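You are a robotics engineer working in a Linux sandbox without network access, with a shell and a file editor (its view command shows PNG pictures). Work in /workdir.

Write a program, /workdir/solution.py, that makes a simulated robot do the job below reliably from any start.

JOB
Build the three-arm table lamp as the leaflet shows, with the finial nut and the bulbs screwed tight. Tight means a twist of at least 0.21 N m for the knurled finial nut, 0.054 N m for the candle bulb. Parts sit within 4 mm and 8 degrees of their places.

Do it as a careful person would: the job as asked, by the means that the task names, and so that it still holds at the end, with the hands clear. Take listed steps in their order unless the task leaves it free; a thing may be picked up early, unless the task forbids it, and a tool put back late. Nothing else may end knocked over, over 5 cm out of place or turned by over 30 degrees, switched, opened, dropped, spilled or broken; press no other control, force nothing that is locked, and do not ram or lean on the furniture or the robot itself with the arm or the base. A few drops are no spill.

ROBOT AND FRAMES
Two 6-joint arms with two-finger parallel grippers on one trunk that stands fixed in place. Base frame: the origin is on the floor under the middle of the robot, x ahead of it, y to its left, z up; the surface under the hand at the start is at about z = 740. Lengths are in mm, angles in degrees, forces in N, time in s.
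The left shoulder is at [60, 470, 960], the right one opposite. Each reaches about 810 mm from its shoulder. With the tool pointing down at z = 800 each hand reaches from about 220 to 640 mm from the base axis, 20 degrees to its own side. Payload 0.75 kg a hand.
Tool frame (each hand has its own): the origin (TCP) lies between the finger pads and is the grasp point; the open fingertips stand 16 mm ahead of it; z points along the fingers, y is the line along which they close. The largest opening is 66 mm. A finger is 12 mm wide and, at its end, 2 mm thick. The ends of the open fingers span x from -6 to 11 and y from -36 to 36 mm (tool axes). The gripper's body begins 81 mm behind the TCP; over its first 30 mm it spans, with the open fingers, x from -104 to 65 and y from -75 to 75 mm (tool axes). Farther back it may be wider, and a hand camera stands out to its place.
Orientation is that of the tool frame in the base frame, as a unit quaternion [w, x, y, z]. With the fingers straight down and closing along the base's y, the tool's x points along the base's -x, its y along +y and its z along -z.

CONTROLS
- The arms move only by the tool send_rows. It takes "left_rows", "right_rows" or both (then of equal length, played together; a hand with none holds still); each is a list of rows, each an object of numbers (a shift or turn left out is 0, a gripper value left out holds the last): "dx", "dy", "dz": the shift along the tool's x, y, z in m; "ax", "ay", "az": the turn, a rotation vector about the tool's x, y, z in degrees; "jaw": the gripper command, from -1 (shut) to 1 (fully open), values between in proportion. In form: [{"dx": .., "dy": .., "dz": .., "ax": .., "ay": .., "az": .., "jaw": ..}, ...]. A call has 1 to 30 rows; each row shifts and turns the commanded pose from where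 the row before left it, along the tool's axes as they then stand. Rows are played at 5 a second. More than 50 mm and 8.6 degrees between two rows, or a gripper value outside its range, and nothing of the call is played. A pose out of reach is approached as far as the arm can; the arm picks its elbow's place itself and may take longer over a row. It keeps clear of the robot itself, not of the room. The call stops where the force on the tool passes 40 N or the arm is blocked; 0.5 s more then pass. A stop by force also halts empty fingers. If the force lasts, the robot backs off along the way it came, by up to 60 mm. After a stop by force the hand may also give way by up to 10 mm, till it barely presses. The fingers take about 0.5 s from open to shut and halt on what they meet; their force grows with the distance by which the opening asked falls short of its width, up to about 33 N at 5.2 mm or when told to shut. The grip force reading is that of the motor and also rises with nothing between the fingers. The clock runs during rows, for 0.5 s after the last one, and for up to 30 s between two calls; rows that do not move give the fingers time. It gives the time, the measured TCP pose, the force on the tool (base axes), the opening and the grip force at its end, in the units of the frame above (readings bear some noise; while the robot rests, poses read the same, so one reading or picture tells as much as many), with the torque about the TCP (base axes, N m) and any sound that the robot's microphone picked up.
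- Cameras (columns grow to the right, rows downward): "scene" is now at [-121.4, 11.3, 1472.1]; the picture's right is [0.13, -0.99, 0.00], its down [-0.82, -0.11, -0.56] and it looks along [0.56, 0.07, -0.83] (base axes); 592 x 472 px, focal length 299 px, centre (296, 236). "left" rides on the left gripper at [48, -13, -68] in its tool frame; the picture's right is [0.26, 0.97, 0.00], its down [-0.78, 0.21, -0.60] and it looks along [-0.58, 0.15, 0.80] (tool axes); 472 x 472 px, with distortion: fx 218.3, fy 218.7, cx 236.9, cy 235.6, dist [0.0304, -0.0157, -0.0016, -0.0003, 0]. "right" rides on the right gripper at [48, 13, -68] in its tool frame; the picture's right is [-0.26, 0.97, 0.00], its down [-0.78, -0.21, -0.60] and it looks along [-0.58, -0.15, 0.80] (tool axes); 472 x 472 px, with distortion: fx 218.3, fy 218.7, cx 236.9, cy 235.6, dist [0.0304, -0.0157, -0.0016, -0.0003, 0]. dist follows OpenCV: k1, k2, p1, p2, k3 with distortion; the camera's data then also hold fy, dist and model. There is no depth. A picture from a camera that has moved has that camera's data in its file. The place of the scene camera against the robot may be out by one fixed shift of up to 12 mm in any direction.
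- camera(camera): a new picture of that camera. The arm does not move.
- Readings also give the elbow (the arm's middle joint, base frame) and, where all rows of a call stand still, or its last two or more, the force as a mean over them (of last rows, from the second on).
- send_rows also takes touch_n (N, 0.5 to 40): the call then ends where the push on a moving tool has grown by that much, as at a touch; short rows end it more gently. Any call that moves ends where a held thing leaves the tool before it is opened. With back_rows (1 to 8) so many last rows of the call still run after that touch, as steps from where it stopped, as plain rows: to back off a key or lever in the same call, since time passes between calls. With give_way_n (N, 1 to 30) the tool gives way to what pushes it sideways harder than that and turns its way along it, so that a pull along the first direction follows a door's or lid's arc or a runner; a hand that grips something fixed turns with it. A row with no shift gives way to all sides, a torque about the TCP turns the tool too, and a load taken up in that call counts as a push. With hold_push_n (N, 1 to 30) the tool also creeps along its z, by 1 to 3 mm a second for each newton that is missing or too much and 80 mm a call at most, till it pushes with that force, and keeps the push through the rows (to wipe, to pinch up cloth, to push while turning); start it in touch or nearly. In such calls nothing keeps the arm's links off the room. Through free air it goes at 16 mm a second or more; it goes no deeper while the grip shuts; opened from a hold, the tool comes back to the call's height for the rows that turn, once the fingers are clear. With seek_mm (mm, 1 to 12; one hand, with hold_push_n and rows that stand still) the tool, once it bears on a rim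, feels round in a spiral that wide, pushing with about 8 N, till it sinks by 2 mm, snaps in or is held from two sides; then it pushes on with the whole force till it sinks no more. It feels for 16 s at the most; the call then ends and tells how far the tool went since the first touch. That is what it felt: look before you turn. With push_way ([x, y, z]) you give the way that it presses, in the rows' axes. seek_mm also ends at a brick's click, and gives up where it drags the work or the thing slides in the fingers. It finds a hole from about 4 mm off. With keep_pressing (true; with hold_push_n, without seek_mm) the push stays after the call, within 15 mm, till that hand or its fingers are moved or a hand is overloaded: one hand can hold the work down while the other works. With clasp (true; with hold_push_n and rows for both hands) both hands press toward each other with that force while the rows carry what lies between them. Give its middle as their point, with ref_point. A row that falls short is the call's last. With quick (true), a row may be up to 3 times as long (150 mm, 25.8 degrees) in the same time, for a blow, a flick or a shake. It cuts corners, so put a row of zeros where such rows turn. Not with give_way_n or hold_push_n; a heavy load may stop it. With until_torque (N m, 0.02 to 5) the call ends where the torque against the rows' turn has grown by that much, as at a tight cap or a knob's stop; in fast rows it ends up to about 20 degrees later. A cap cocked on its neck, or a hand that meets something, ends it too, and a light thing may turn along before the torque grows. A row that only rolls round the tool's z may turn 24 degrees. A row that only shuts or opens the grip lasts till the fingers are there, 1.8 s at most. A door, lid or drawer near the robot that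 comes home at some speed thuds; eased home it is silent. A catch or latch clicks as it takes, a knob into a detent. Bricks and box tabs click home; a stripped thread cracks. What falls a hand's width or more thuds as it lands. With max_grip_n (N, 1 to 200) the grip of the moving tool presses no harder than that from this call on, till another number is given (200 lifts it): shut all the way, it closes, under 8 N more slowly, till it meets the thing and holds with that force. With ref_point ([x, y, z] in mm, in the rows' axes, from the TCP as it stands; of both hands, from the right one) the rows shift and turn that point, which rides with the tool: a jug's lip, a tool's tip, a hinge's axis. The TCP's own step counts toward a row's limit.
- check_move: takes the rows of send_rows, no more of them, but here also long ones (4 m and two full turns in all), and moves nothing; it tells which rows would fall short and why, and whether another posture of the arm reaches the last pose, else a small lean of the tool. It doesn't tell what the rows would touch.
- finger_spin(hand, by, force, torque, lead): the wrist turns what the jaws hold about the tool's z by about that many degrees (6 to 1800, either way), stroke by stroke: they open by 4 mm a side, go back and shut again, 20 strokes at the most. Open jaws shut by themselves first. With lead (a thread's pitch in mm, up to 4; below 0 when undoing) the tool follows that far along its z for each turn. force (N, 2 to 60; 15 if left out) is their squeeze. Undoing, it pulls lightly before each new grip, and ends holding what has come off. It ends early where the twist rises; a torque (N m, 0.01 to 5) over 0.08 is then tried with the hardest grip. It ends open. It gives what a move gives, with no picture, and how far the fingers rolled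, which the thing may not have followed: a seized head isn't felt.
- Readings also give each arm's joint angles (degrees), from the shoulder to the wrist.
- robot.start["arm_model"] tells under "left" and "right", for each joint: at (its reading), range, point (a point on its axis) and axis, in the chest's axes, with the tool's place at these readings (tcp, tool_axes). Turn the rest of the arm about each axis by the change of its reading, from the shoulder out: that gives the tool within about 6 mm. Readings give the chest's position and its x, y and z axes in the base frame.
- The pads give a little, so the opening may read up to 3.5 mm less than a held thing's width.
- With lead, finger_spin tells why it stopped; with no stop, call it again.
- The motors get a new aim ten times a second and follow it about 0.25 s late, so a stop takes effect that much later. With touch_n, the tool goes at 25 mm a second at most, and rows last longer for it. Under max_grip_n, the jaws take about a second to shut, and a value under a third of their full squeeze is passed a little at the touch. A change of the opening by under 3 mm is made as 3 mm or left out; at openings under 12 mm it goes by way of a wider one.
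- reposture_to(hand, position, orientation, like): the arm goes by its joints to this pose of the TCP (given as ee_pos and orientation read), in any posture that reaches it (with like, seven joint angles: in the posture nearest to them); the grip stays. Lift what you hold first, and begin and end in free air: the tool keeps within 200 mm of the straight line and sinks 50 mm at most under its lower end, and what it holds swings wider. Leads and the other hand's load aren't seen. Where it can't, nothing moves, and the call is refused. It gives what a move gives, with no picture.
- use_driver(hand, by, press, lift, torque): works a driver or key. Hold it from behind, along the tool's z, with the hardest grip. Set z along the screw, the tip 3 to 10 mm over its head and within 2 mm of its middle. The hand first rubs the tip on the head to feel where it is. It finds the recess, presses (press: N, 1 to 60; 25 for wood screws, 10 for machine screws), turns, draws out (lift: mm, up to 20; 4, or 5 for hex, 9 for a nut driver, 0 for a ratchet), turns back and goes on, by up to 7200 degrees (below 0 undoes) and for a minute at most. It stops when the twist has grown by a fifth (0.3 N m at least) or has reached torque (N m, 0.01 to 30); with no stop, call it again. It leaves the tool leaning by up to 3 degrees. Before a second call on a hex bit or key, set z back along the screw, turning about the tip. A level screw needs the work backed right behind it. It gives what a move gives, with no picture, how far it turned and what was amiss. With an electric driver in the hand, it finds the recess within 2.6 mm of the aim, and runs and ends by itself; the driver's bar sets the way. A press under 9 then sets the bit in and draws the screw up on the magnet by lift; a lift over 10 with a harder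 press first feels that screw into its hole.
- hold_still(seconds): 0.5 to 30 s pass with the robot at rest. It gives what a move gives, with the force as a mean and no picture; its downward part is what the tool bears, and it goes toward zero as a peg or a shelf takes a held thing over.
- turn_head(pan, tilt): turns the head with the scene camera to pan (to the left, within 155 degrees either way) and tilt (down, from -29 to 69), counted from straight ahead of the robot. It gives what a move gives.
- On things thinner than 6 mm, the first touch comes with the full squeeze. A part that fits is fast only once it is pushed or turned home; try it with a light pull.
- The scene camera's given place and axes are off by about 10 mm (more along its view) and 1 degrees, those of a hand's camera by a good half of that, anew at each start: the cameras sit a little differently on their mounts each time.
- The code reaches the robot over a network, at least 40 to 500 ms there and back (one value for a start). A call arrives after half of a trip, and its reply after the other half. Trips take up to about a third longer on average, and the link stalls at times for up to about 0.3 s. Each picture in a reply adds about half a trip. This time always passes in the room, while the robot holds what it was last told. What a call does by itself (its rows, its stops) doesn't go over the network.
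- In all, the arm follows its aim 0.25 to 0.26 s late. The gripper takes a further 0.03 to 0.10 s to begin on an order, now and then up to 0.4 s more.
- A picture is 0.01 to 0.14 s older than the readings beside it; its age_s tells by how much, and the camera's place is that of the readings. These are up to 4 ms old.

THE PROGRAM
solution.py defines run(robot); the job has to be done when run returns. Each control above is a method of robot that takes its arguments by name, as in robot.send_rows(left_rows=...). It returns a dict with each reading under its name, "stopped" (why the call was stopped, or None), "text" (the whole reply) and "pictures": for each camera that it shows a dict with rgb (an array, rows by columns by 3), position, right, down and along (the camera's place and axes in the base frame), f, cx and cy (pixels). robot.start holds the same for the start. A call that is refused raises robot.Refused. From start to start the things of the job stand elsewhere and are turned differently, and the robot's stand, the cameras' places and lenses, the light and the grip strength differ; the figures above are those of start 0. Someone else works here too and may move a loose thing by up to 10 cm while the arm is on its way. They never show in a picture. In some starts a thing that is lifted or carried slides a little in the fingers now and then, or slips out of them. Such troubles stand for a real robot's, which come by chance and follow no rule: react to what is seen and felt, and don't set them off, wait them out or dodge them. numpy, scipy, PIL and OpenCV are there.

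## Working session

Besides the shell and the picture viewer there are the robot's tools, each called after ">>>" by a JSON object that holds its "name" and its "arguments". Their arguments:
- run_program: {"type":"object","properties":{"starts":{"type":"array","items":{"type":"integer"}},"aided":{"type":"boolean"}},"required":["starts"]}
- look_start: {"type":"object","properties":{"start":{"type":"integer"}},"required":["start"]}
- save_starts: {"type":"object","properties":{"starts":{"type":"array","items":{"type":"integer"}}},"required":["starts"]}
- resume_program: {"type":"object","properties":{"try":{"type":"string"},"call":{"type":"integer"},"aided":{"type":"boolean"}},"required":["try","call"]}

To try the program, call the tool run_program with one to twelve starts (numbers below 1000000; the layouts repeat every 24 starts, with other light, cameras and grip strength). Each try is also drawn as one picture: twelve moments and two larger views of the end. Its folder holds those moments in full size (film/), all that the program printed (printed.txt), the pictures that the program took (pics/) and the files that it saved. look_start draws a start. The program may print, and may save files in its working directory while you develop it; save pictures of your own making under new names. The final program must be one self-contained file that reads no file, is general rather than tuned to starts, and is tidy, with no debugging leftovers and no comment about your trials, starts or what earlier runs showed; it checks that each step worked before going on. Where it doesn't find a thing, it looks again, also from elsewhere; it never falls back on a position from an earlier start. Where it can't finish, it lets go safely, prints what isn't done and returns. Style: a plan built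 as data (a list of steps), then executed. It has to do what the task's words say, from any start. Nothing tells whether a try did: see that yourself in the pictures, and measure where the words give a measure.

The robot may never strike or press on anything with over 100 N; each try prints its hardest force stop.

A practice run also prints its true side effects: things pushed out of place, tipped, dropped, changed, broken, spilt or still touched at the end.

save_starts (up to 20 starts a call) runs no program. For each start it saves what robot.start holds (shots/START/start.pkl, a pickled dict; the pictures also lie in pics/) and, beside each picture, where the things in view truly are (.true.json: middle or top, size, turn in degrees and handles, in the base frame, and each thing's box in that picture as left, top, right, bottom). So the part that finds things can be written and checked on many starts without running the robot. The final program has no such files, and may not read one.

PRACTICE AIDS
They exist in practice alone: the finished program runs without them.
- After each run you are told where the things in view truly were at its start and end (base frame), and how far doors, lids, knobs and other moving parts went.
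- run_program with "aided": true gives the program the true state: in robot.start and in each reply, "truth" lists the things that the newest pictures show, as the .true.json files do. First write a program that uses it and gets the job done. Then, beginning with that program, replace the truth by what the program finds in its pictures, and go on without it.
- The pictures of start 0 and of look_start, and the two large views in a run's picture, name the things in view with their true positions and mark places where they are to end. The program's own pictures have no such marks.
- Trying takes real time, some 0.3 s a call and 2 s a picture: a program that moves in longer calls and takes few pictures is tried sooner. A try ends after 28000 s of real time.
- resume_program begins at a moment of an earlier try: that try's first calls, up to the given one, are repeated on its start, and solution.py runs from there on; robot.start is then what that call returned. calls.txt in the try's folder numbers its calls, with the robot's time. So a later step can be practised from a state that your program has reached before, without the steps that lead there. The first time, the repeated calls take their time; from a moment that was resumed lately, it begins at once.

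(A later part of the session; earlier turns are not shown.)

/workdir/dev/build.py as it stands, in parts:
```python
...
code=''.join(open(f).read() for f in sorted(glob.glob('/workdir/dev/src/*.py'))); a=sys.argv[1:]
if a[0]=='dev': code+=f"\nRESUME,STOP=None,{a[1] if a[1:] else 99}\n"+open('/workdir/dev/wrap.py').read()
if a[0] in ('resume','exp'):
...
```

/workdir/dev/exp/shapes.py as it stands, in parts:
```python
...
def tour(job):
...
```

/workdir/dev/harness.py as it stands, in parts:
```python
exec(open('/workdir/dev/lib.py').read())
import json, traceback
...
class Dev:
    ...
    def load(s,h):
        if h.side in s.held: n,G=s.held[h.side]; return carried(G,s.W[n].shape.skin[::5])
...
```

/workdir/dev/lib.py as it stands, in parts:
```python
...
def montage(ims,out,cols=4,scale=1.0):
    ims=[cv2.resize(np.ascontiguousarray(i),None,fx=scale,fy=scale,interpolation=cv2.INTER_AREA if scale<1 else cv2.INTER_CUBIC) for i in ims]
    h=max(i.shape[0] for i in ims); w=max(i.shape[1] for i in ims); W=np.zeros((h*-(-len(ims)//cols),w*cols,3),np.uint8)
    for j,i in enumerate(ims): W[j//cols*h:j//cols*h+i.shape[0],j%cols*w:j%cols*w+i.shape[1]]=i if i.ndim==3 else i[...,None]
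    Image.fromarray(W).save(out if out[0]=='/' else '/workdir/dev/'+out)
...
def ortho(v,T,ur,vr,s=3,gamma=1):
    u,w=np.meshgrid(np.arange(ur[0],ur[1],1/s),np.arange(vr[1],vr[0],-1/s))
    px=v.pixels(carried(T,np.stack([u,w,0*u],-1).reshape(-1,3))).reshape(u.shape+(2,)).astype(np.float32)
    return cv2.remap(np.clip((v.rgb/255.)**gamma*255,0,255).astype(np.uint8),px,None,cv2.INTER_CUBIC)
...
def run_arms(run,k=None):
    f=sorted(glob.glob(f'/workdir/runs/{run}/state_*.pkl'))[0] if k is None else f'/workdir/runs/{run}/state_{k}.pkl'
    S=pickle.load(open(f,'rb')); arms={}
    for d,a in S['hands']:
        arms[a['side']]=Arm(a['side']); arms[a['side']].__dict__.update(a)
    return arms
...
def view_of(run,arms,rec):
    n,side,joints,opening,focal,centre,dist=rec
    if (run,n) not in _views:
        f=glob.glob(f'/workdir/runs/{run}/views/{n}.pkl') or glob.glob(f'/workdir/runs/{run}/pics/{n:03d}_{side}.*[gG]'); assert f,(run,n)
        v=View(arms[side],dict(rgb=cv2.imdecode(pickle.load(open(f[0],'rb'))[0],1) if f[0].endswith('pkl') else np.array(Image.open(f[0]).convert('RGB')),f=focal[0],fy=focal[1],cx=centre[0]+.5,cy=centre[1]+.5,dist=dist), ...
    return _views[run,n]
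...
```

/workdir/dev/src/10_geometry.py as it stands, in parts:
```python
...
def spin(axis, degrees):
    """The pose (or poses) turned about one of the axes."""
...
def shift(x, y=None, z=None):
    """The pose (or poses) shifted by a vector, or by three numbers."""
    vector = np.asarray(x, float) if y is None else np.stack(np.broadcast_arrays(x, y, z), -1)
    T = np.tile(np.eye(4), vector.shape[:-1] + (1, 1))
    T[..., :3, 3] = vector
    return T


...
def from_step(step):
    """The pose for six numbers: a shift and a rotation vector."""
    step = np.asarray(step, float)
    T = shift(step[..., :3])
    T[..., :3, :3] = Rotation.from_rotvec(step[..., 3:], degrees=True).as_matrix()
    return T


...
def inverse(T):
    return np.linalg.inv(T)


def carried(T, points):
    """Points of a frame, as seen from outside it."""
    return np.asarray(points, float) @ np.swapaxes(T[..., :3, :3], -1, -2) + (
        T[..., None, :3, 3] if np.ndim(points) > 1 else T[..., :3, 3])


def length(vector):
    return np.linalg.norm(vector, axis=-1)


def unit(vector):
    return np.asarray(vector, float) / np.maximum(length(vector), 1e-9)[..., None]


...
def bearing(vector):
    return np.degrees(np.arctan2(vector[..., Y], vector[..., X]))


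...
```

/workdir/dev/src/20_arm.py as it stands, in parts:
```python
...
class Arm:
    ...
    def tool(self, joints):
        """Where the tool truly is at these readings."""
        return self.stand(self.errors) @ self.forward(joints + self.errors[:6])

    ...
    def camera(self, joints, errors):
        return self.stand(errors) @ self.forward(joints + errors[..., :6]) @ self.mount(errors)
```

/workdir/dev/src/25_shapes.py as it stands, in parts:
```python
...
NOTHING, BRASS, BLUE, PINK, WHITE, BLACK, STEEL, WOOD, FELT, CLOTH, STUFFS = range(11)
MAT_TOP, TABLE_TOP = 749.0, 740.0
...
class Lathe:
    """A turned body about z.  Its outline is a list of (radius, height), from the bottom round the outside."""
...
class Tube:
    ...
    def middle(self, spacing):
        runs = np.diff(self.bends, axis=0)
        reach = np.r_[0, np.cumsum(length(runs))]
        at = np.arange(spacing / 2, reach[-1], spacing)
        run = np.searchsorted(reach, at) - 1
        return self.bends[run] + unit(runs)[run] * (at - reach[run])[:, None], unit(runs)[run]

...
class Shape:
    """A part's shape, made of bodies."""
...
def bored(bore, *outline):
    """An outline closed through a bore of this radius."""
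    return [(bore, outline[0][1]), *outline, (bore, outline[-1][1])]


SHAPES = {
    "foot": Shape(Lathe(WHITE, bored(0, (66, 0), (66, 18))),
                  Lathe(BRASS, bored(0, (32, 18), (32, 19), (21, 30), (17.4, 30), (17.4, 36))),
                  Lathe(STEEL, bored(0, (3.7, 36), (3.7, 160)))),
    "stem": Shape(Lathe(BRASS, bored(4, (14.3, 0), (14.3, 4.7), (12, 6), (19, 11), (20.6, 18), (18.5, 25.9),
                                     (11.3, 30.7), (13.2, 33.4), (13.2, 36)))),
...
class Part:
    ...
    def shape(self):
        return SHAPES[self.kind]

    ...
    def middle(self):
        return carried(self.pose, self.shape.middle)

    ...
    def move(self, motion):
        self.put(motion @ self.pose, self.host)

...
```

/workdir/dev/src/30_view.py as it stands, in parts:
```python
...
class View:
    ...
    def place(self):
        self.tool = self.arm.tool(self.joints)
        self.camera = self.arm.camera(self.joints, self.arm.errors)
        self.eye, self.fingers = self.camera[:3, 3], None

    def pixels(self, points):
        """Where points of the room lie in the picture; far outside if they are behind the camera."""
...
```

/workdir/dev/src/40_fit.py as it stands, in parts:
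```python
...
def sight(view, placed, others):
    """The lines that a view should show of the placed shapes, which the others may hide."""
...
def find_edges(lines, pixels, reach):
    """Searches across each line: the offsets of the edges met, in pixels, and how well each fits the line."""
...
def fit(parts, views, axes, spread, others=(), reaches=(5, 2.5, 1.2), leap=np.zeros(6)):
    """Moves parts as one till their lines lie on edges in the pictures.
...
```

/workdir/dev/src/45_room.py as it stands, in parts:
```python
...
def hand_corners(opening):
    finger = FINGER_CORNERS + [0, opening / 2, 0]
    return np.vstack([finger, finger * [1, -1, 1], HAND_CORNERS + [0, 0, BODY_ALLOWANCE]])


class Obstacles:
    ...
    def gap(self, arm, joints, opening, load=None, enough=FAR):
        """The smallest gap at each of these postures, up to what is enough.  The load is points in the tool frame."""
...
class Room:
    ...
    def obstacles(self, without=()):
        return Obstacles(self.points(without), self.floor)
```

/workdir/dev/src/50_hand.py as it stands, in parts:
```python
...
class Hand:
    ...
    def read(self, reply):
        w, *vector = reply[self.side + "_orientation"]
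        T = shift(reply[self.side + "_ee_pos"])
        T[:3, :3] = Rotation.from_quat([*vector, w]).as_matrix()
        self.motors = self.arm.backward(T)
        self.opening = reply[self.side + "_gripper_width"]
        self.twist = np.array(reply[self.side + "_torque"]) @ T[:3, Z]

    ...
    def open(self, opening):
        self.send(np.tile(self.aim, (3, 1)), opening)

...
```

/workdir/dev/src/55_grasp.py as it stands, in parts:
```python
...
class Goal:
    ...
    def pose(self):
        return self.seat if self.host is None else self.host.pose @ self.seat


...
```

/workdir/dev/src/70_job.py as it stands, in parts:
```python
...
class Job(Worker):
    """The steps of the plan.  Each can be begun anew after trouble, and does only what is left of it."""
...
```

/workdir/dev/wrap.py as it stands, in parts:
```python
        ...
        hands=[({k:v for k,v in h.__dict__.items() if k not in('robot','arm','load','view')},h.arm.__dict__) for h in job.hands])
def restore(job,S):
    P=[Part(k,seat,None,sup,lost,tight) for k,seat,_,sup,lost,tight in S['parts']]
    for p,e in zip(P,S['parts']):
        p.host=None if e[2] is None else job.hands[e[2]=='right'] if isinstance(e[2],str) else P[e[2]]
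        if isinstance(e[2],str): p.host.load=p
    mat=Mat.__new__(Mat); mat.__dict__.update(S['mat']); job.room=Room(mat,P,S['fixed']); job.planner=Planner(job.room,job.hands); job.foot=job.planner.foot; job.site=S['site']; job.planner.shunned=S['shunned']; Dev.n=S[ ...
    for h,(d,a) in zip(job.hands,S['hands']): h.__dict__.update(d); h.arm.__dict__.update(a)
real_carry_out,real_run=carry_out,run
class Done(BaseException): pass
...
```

View /workdir/dev/a.png

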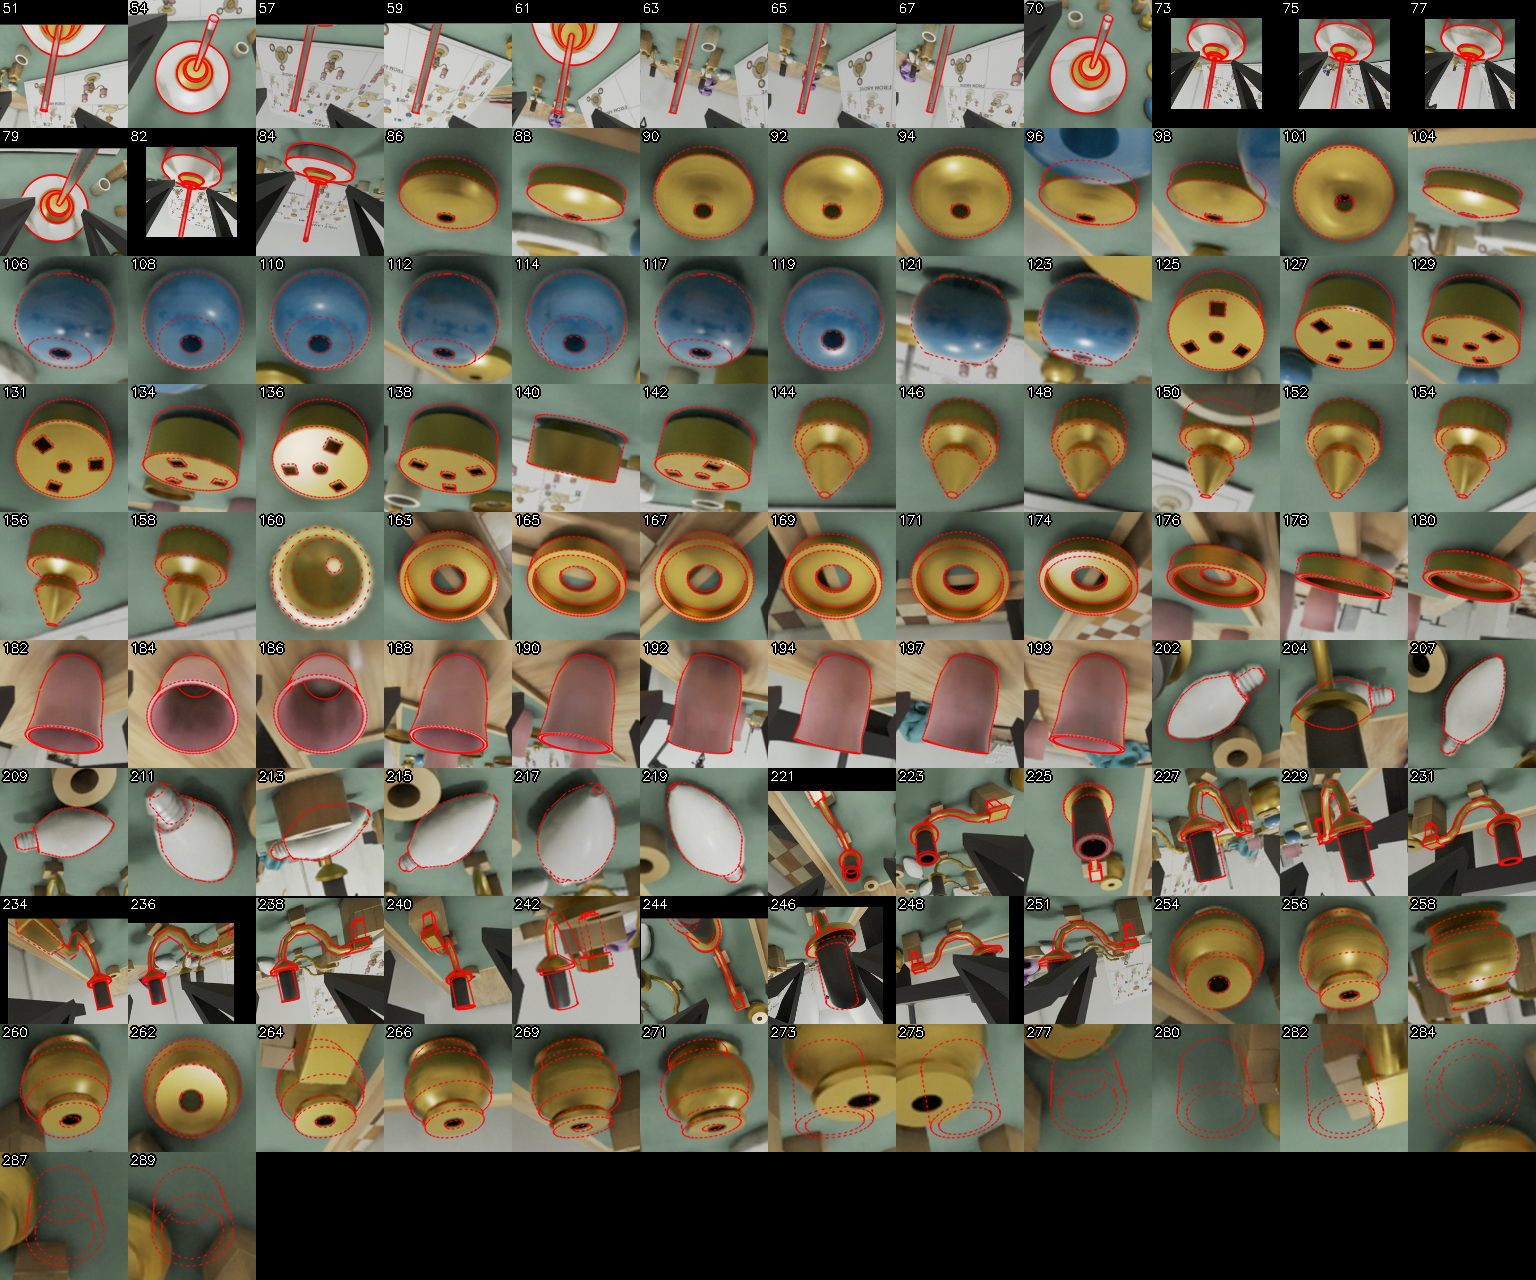

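```bash
cd /workdir/dev; export OPENBLAS_NUM_THREADS=1; cat >> lib.py <<'EOF'
def job_of(run,k):
    S=pickle.load(open(f'/workdir/runs/{run}/state_{k}.pkl','rb')); src=open('/workdir/dev/wrap.py').read(); G=dict(globals(),Dev=type('Dev',(),{}))
    exec(src[src.index('def restore'):src.index('real_carry_out,')],G)
    class R: start={f'{s}_{k}':v for s in('left','right') for k,v in dict(orientation=[0,0,1,0],ee_pos=[300,0,1000],gripper_width=66,torque=[0,0,0]).items()}
    job=Job(R); G['restore'](job,S); return job
EOF
python3 - <<'EOF'
exec(open('lib.py').read())
run='041_start0'; job=job_of(run,1); T={t[2][0]:t for t in pickle.load(open(f'/workdir/runs/{run}/tour.pkl','rb'))}
h=job.hands[1]; a,b=T[271][2][2],T[273][2][2]; way=np.linspace(a,b,14); print(a,b)
print(job.room.obstacles().gap(h.arm,way,66)); P=h.arm.tool(way); print(np.c_[P[:,:3,3],P[:,:3,2],P[:,:3,0]])
print(carried(P,hand_corners(66))[...,2].min(1))
arms=run_arms(run); montage([view_of(run,arms,T[k][2]).rgb for k in (271,273)],'a.png',2)
EOF
sed -n '/^270/,/^274/p' ../runs/041_start0/calls.txt; ls ../runs/041_start0/film
```

```text
[ 54.32  17.74 134.25 -92.91  24.15 128.88] [ 35.67  39.18  91.01 -15.31  28.02  35.03]
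[-661.9    13.11   -0.14   -4.02   -5.7    -5.41    1.46    8.81   12.07    1.81   -2.81   -5.     -5.3    -0.09]
[[ 332.55 -180.61  800.13    0.56    0.21   -0.8    -0.76   -0.28   -0.59]
 [ 348.57 -177.36  799.5     0.56    0.19   -0.81   -0.76   -0.27   -0.59]
 [ 364.09 -174.56  798.54    0.56    0.16   -0.81   -0.76   -0.27   -0.59]
 [ 379.15 -172.06  797.27    0.56    0.14   -0.82   -0.77   -0.27   -0.58]
 [ 393.77 -169.76  795.74    0.56    0.12   -0.82   -0.78   -0.27   -0.57]
 [ 408.01 -167.56  794.01    0.55    0.11   -0.83   -0.79   -0.27   -0.55]
 [ 421.93 -165.35  792.15    0.54    0.1    -0.84   -0.8    -0.28   -0.54]
 [ 435.59 -163.08  790.23    0.52    0.09   -0.85   -0.8    -0.28   -0.53]
 [ 449.08 -160.69  788.34    0.51    0.09   -0.86   -0.81   -0.28   -0.51]
 [ 462.49 -158.14  786.56    0.49    0.1    -0.86   -0.82   -0.28   -0.5 ]
 [ 475.89 -155.43  785.      0.48    0.11   -0.87   -0.83   -0.28   -0.49]
 [ 489.37 -152.56  783.74    0.46    0.12   -0.88   -0.83   -0.29   -0.48]
 [ 503.   -149.58  782.9     0.45    0.14   -0.88   -0.83   -0.29   -0.47]
 [ 516.85 -146.52  782.56    0.44    0.17   -0.88   -0.83   -0.29   -0.47]]
[781.81 780.9  779.3  777.5  775.54 773.51 771.47 769.52 767.73 766.21 765.04 764.32 764.13 763.89]
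270 763.7 s send_rows
271 764.2 s camera
272 767.9 s send_rows
273 768.4 s camera
274 772.6 s send_rows
00_0s.png
01_28s.png
02_64s.png
03_95s.png
04_141s.png
05_183s.png
06_261s.png
07_328s.png
08_464s.png
09_583s.png
10_768s.png
11_821s.png
```

View /workdir/dev/a.png

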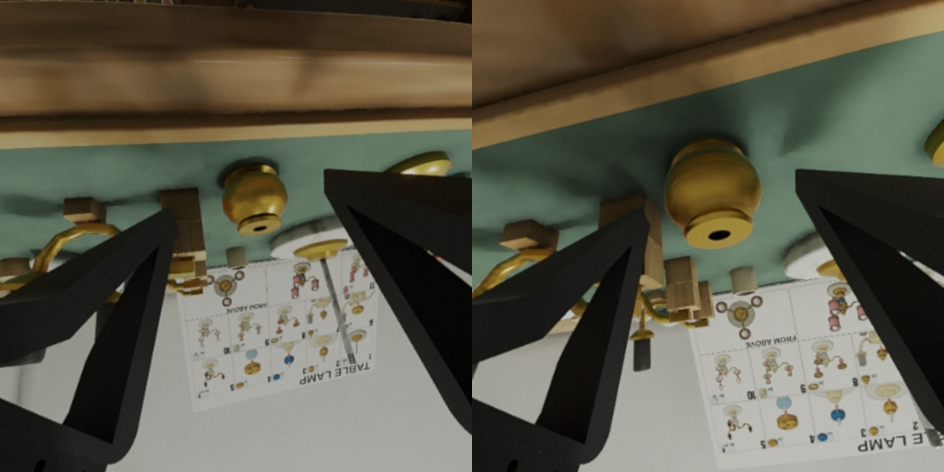

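```bash
cd /workdir/dev; export OPENBLAS_NUM_THREADS=1; cat > refine.py <<'EOF'
exec(open('/workdir/dev/lib.py').read())
RUN='041_start0'; ARMS=run_arms(RUN); ST=pickle.load(open(f'/workdir/runs/{RUN}/state_1.pkl','rb')); TOUR=[t for t in pickle.load(open(f'/workdir/runs/{RUN}/tour.pkl','rb')) if t[2][0]<272]
ALL=[Part(k,p) for k,p,*_ in ST['parts']]
racks=[Part('rack',shift(*p.pose[:2,3],MAT_TOP)@spin(Z,bearing(p.pose[:3,0]))) for p in ALL if p.kind=='arm']
def setup(kind):
    T=[t for t in TOUR if t[0]==kind]; part=ALL[T[0][1]]; V=[view_of(RUN,ARMS,t[2]) for t in T]; O=[p for p in ALL+racks if p is not part]
    for v in V: v.place()
    tilt=3 if kind in('bulb','shade','arm') else 0.1
    part.move(fit([part],V,part.pose@shift(part.shape.middle),[2,2,2,tilt,tilt,3*(kind in('hub','arm'))],O,(7,4,2.5,2)).motion)
    return part,V,O
def nudge(v,motion): v.camera=inverse(motion)@v.camera; v.eye=v.camera[:3,3]
def lateral(part,V,O):
    out=[]
    for v in V:
        ax=v.camera.copy(); ax[:3,3]=part.middle; w=unit(part.middle-v.eye); x=unit(np.cross(ax[:3,1],w)); ax[:3,:3]=np.c_[x,np.cross(w,x),w]
        f=fit([part],[v],ax,[1.5,1.5,.01,.01,.01,.2],O,(6,3,2,1.5)); nudge(v,f.motion); out.append(f.step[:2])
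    return np.array(out)
def rect(v,part,s=8,pad=4,zr=None,R=None,over=True):
    e=carried(inverse(part.pose),v.eye); el=np.degrees(np.arctan2(e[2]-part.shape.middle[2],np.hypot(*e[:2])))
    T=part.pose@spin(Z,bearing(e)+90)@spin(X,90); R=R or part.shape.box[1,0]+pad; zr=zr or (part.shape.box[0,2]-pad,part.shape.box[1,2]+pad)
    im=ortho(v,T,(-R,R),zr,s,.7).copy(); L=sight(v,[(part.shape,part.pose)],[]); 
    if over:
        q=carried(inverse(T),L.points); ey=carried(inverse(T),v.eye); q=ey+(q-ey)*(ey[2]/(ey[2]-q[:,2]))[:,None]
        for p in q: cv2.circle(im,(int((p[0]+R)*s*16),int((zr[1]-p[1])*s*16)),16,(255,0,0),-1,cv2.LINE_AA,4)
    cv2.putText(im,f'{v.number} el {el:.0f}',(2,12),0,.45,(255,255,255),1); return im
def elev(v,part):
    e=carried(inverse(part.pose),v.eye); return np.degrees(np.arctan2(e[2]-part.shape.middle[2],np.hypot(*e[:2])))
EOF
python3 - <<'EOF'
exec(open('refine.py').read())
ims=[]
for kind in ('stem','bead','hub','nut'):
    part,V,O=setup(kind); d=lateral(part,V,O); print(kind,part.pose[:3,3],np.sqrt((d**2).mean(0)))
    V=sorted(V,key=lambda v:abs(elev(v,part)))
    ims+=[rect(v,part,6 if kind=='hub' else 7.5 if kind!='nut' else 9) for v in (V[0],V[1],V[2],V[4])]
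montage(ims,'a.png',4)
EOF
```

```text
stem [ 376.86 -163.97  748.66] [0.92 0.49]
bead [407.83  26.39 748.78] [0.17 0.21]
hub [428.95 105.81 748.78] [0.13 0.34]
nut [598.96 109.92 750.  ] [0.16 0.49]
```

View /workdir/dev/a.png

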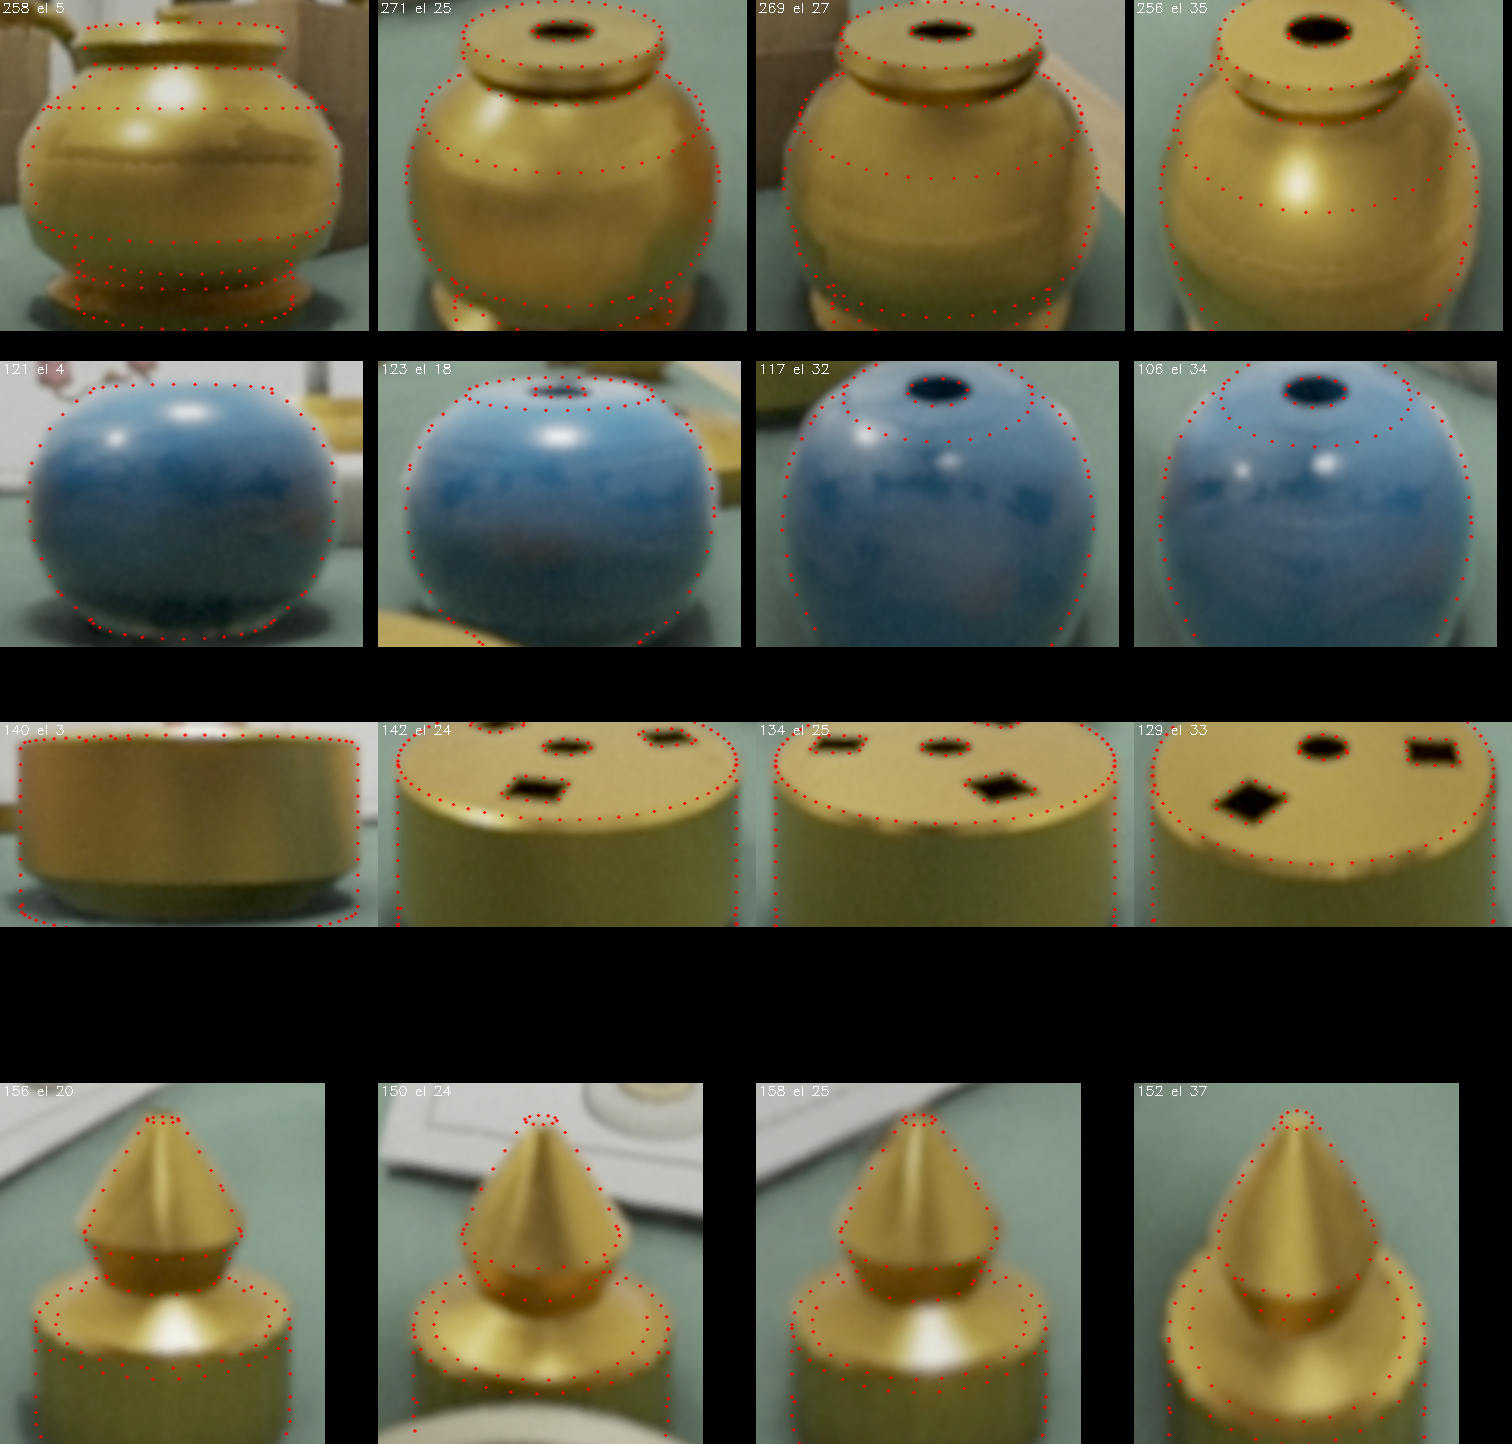

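```bash
cd /workdir/dev; export OPENBLAS_NUM_THREADS=1; python3 - <<'EOF'
exec(open('refine.py').read())
ims=[]
for kind,s in (('cover',7),('pan',5.7)):
    part,V,O=setup(kind); d=lateral(part,V,O); print(kind,part.pose[:3,3],np.sqrt((d**2).mean(0)))
    V=sorted(V,key=lambda v:abs(elev(v,part)))
    ims+=[rect(v,part,s,zr=(-8,24) if kind=='cover' else (-14,26)) for v in (V[0],V[1],V[3] if kind=='pan' else V[4],V[5])]
part,V,O=setup('foot'); d=lateral(part,V,O); print(part.pose[:3,3],d.round(1).tolist()); B={v.number:v for v in V}
ims+=[rect(B[n],part,4.6,R=41,zr=(8,56)) for n in (73,77,84)]+[rect(B[84],part,5.5,R=34,zr=(-10,30))]
ims+=[rect(B[n],part,8,R=23,zr=(137,165)) for n in (57,63,67,61)]
montage(ims,'a.png',4)
ims=[]
for kind,s in (('shade',5),('bulb',5)):
    part,V,O=setup(kind); d=lateral(part,V,O); print(kind,part.pose[:3,3],part.pose[:3,2],np.sqrt((d**2).mean(0)))
    V=sorted(V,key=lambda v:abs(elev(v,part)))
    ims+=[rect(v,part,s) for v in V[:3]]
montage([np.hstack([cv2.copyMakeBorder(i,0,400-len(i),0,0,0) for i in ims])],'b.png',1)
Image.fromarray(np.vstack([np.pad(np.array(Image.open(f)),((0,0),(0,1700-Image.open(f).width),(0,0))) for f in('a.png','b.png')])).save('a.png')
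EOF
```

```text
cover [382.43 -37.42 749.29] [0.1  0.15]
pan [333.29 183.55 748.86] [0.34 0.16]
[522.57 -42.11 748.48] [[0.2, -0.6], [0.0, 0.2], [0.1, 0.0], [0.2, -0.3], [0.1, -0.5], [0.0, -0.4], [0.2, -0.2], [0.1, -0.3], [-0.5, 0.1], [-0.2, 0.6], [-0.2, 0.5], [-0.1, 0.2], [-0.2, 0.2], [-0.1, 0.3], [-0.1, 0.9]]
shade [379.4  386.36 739.05] [-0.    0.01  1.  ] [0.23 0.23]
bulb [ 535.32 -326.24  771.06] [-0.94 -0.3  -0.15] [0.56 0.65]
```

View /workdir/dev/a.png

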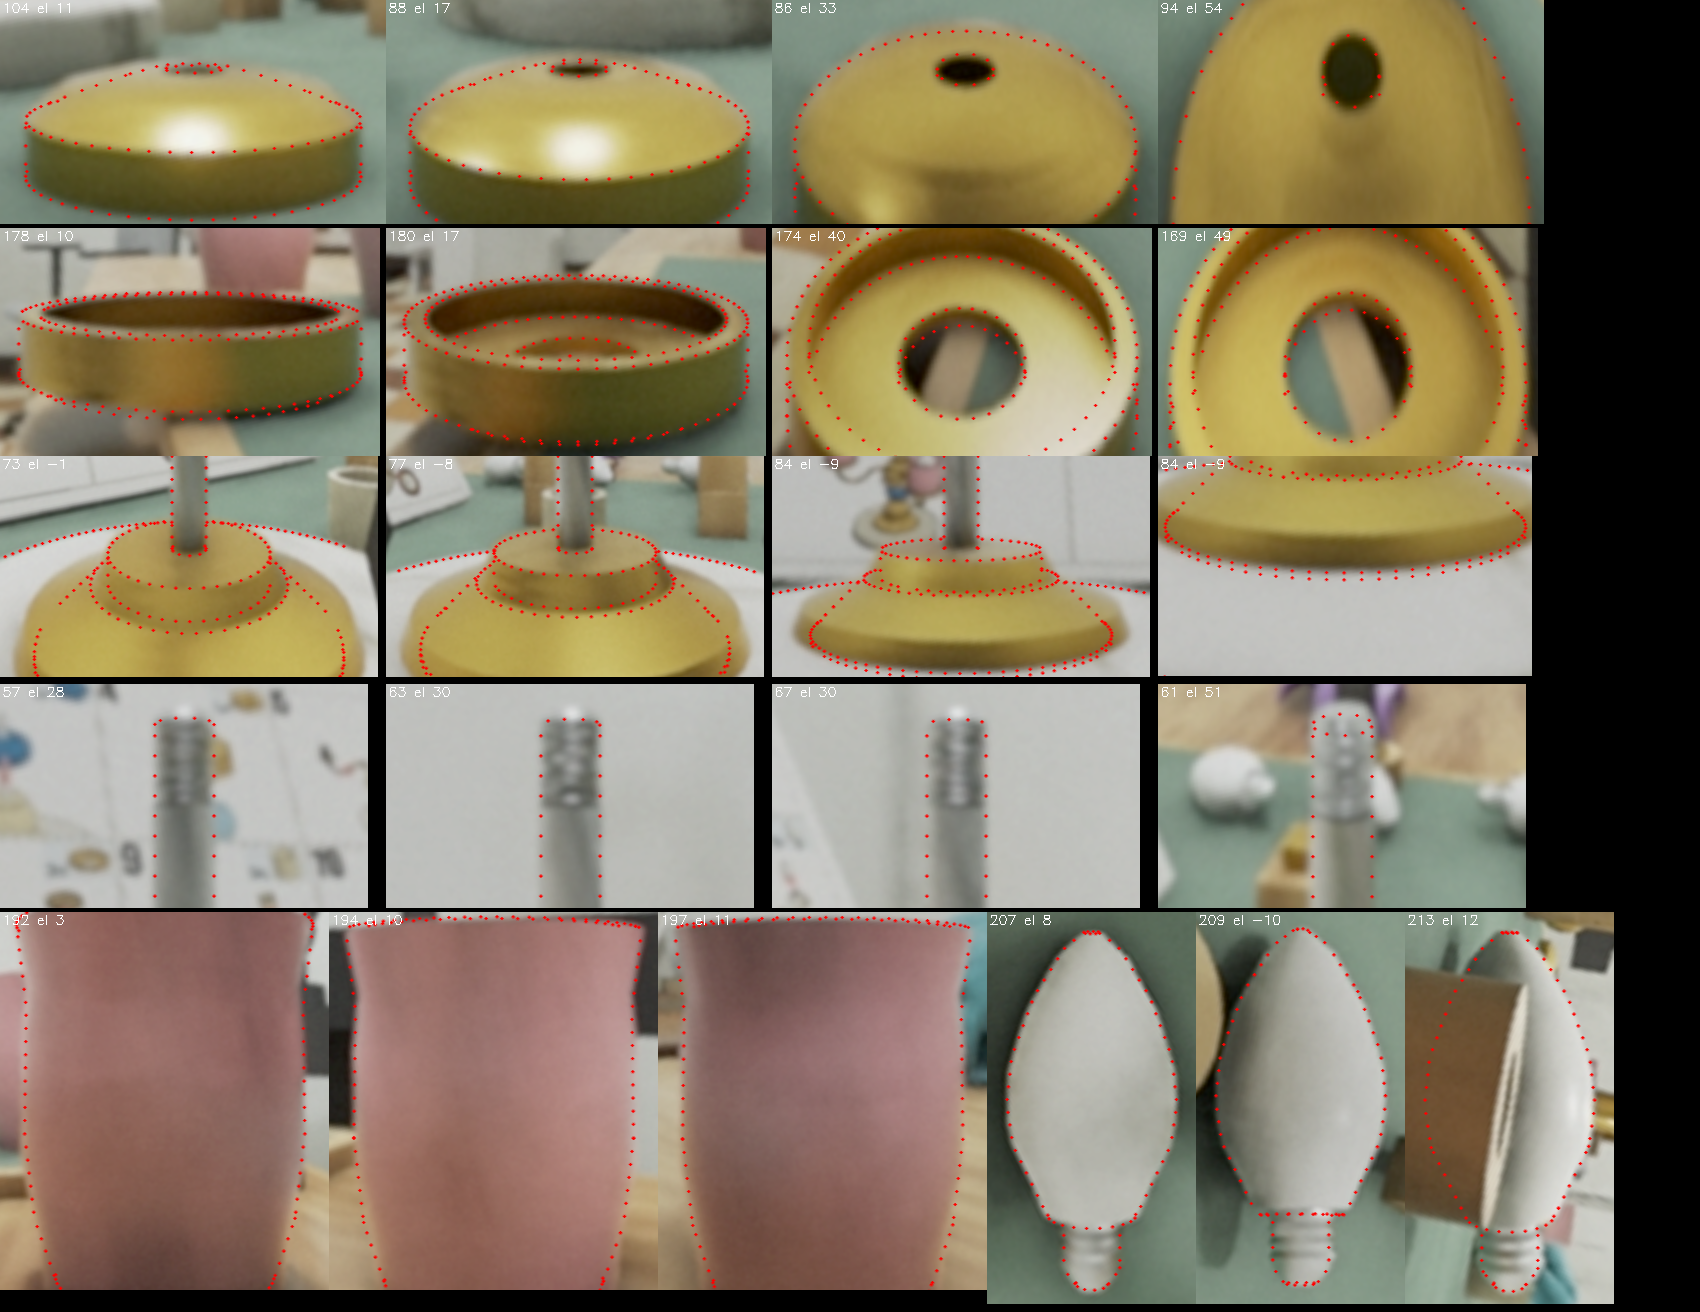

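```bash
cd /workdir/dev; export OPENBLAS_NUM_THREADS=1; cat >> refine.py <<'EOF'
def refine(kind,bodies,fixed,rounds=(3,2.5,2,1.5,1.5,1.2,1.2),data=None,sig=0.8):
    """bodies: list of Lathe or other; fixed: function(body index, vertex, axis)->sigma"""
    SHAPES[kind]=Shape(*bodies); groups=data or [setup(kind)]
    lat=[i for i,b in enumerate(bodies) if isinstance(b,Lathe)]; off=dict(zip(lat,np.cumsum([0]+[2*len(bodies[i].outline) for i in lat])))
    x0=np.concatenate([bodies[i].outline.ravel() for i in lat]); x=x0.copy(); N=len(x)
    sg=np.array([fixed(i,*bodies[i].outline[k],a) for i in lat for k in range(len(bodies[i].outline)) for a in (0,1)],float); sg=np.where(sg<0,sig,np.maximum(sg,1e-3))
    for part,V,O in groups: lateral(part,V,O)
    nv=sum(len(g[1]) for g in groups); acc=np.zeros(3*nv+6*len(groups))
    for reach in rounds:
        rows=[]; j=0
        for g,(part,V,O) in enumerate(groups):
          for v in V:
            L=sight(v,[(part.shape,part.pose)],[(p.shape,p.pose) for p in O]); j+=1
            if len(L.points)<4: continue
            px=v.pixels(L.points); pl,w=find_edges(L,px,reach+1.5)
            G=np.stack([np.sum((v.pixels(L.points+.05*e)-px)*L.normals,1)/.05 for e in np.eye(3)],1)   # px per mm of room shift
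            J=np.zeros((len(px),N+len(acc))); loc=carried(inverse(part.pose),L.points); Gl=G@part.pose[:3,:3]; best=np.full(len(px),.05)
            for i in lat:
                b=bodies[i]; q=loc-b.at; rz=np.c_[np.hypot(q[:,0],q[:,1]),q[:,2]]; t=np.clip(np.sum((rz[:,None]-b.outline)*b.runs,-1)/np.maximum(np.sum(b.runs**2,-1),1e-9),0,1)
                d=length(b.outline+t[...,None]*b.runs-rz[:,None]); k=d.argmin(1); n=np.arange(len(k)); m=d[n,k]<best; best=np.minimum(best,d[n,k]); t=t[n,k]
                gr=np.c_[np.sum(Gl[:,:2]*unit(q[:,:2]),1),Gl[:,2]]; J[m,:N]=0
                for kk,ww in ((k,1-t),((k+1)%len(b.outline),t)):
                    for a in (0,1): J[n[m],off[i]+2*kk[m]+a]+=(ww*gr[:,a])[m]
            J[:,N+3*j-3:N+3*j]=G; J[:,N+3*nv+6*g:N+3*nv+6*g+3]=G; J[:,N+3*nv+6*g+3:N+3*nv+6*g+6]=np.radians(np.cross(L.points-part.middle,G))
            rows.append((J,pl,w))
        J,pl,w=map(np.vstack,zip(*rows)); tl=2 if kind in('bulb','arm') else .15
        S=np.r_[sg,np.full(3*nv,.4),np.tile([3,3,3,tl,tl,2],len(groups))]; cur=np.r_[x-x0,acc]; ch=np.zeros(len(S))
        for width in np.geomspace(reach,max(.5,reach/3),6):
            miss=pl-(J@ch)[:,None]; pull=w*np.exp(-.5*(miss/width)**2); pull/=(pull.sum(1,keepdims=True)+.25)*(2*width)**2
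            H=J.T@(J*pull.sum(1,keepdims=True))+np.diag(S**-2.); ch+=np.linalg.solve(H,J.T@(pull*miss).sum(1)-(cur+ch)/S**2)
        x+=ch[:N]; acc[:3*nv]+=ch[N:N+3*nv]; j=0
        for i in lat: bodies[i]=Lathe(bodies[i].stuff,x[off[i]:off[i]+2*len(bodies[i].outline)].reshape(-1,2),bodies[i].at)
        SHAPES[kind]=Shape(*bodies)
        for g,(part,V,O) in enumerate(groups):
            c=shift(part.middle); part.move(c@from_step(ch[N+3*nv+6*g:][:6])@inverse(c))
            for v in V: nudge(v,shift(ch[N+3*j:N+3*j+3])); j+=1
    part,V,O=groups[0]
    print(kind,'z',part.pose[2,3].round(2),'sup',[round(fit([part],[v],part.pose,np.full(6,.01),O,(1.2,)).support,2) for v in V])
    for i in lat: print('   ',[tuple(p) for p in bodies[i].outline.round(1).tolist()])
    return groups
def ends(h): return lambda i,r,z,a: 0 if (a==1 and z in h) or (a==0 and r==0) else -1
EOF
python3 - <<'EOF' 2>&1 | sed 's/np.float64//g'
exec(open('refine.py').read())
ims=[]
def show(G,s,idx=(0,1,3,6),**k):
    part,V,O=G[0]; V=sorted(V,key=lambda v:abs(elev(v,part))); ims.extend(rect(V[i],part,s,**k) for i in idx)
show(refine('stem',[Lathe(BRASS,bored(4.1,(15,0),(17.5,3),(14,6),(18.5,11),(20.7,18),(18.8,25),(12,30.5),(14,33),(13,36)))],ends((0,36))),7,zr=(-8,42))
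show(refine('bead',[Lathe(BLUE,bored(4.1,(10.5,0),(16.3,3.8),(19.6,9.5),(20.5,15),(19.6,20.5),(16.3,26.2),(10.5,30)))],ends((0,30))),7,zr=(-8,40))
show(refine('hub',[Lathe(BRASS,bored(4.1,(22,0),(28,4.5),(28,24.8),(26.8,26))),*SHAPES['hub'].bodies[1:]],ends((0,26))),5.4,zr=(-12,45))
show(refine('nut',[Lathe(BRASS,bored(0,(14,0),(14,10),(6,14),(9.3,20),(1.3,32.5)))],ends((0,))),8,zr=(-8,35),R=21)
montage(ims,'a.png',4)
EOF
```

```text
stem z 748.82 sup [(0.47), (0.49), (0.27), (0.53), (0.54), (0.57), (0.51), (0.38), (0.41)]
    [(3.8, 0.0), (16.1, -0.0), (17.2, 2.6), (13.9, 6.6), (19.3, 9.2), (20.7, 18.6), (18.3, 24.9), (12.2, 31.1), (13.9, 33.9), (13.1, 36.0), (4.3, 36.0)]
bead z 749.05 sup [(0.3), (0.43), (0.56), (0.26), (0.41), (0.27), (0.27), (0.19), (0.25)]
    [(4.1, 0.0), (9.9, 0.0), (17.3, 3.8), (19.2, 9.8), (20.2, 15.5), (19.1, 20.5), (16.5, 25.4), (12.0, 30.0), (4.2, 30.0)]
hub z 748.87 sup [(0.48), (0.57), (0.53), (0.54), (0.45), (0.48), (0.49), (0.27), (0.45)]
    [(4.0, 0.0), (20.6, 0.0), (27.7, 5.4), (27.6, 24.2), (27.1, 26.0), (4.0, 26.0)]
nut z 749.37 sup [(0.52), (0.56), (0.47), (0.37), (0.56), (0.48), (0.44), (0.5), (0.49)]
    [(-0.0, 0.0), (14.2, -0.0), (14.1, 11.5), (6.8, 14.5), (9.4, 20.3), (1.5, 32.5), (-0.0, 32.1)]
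```

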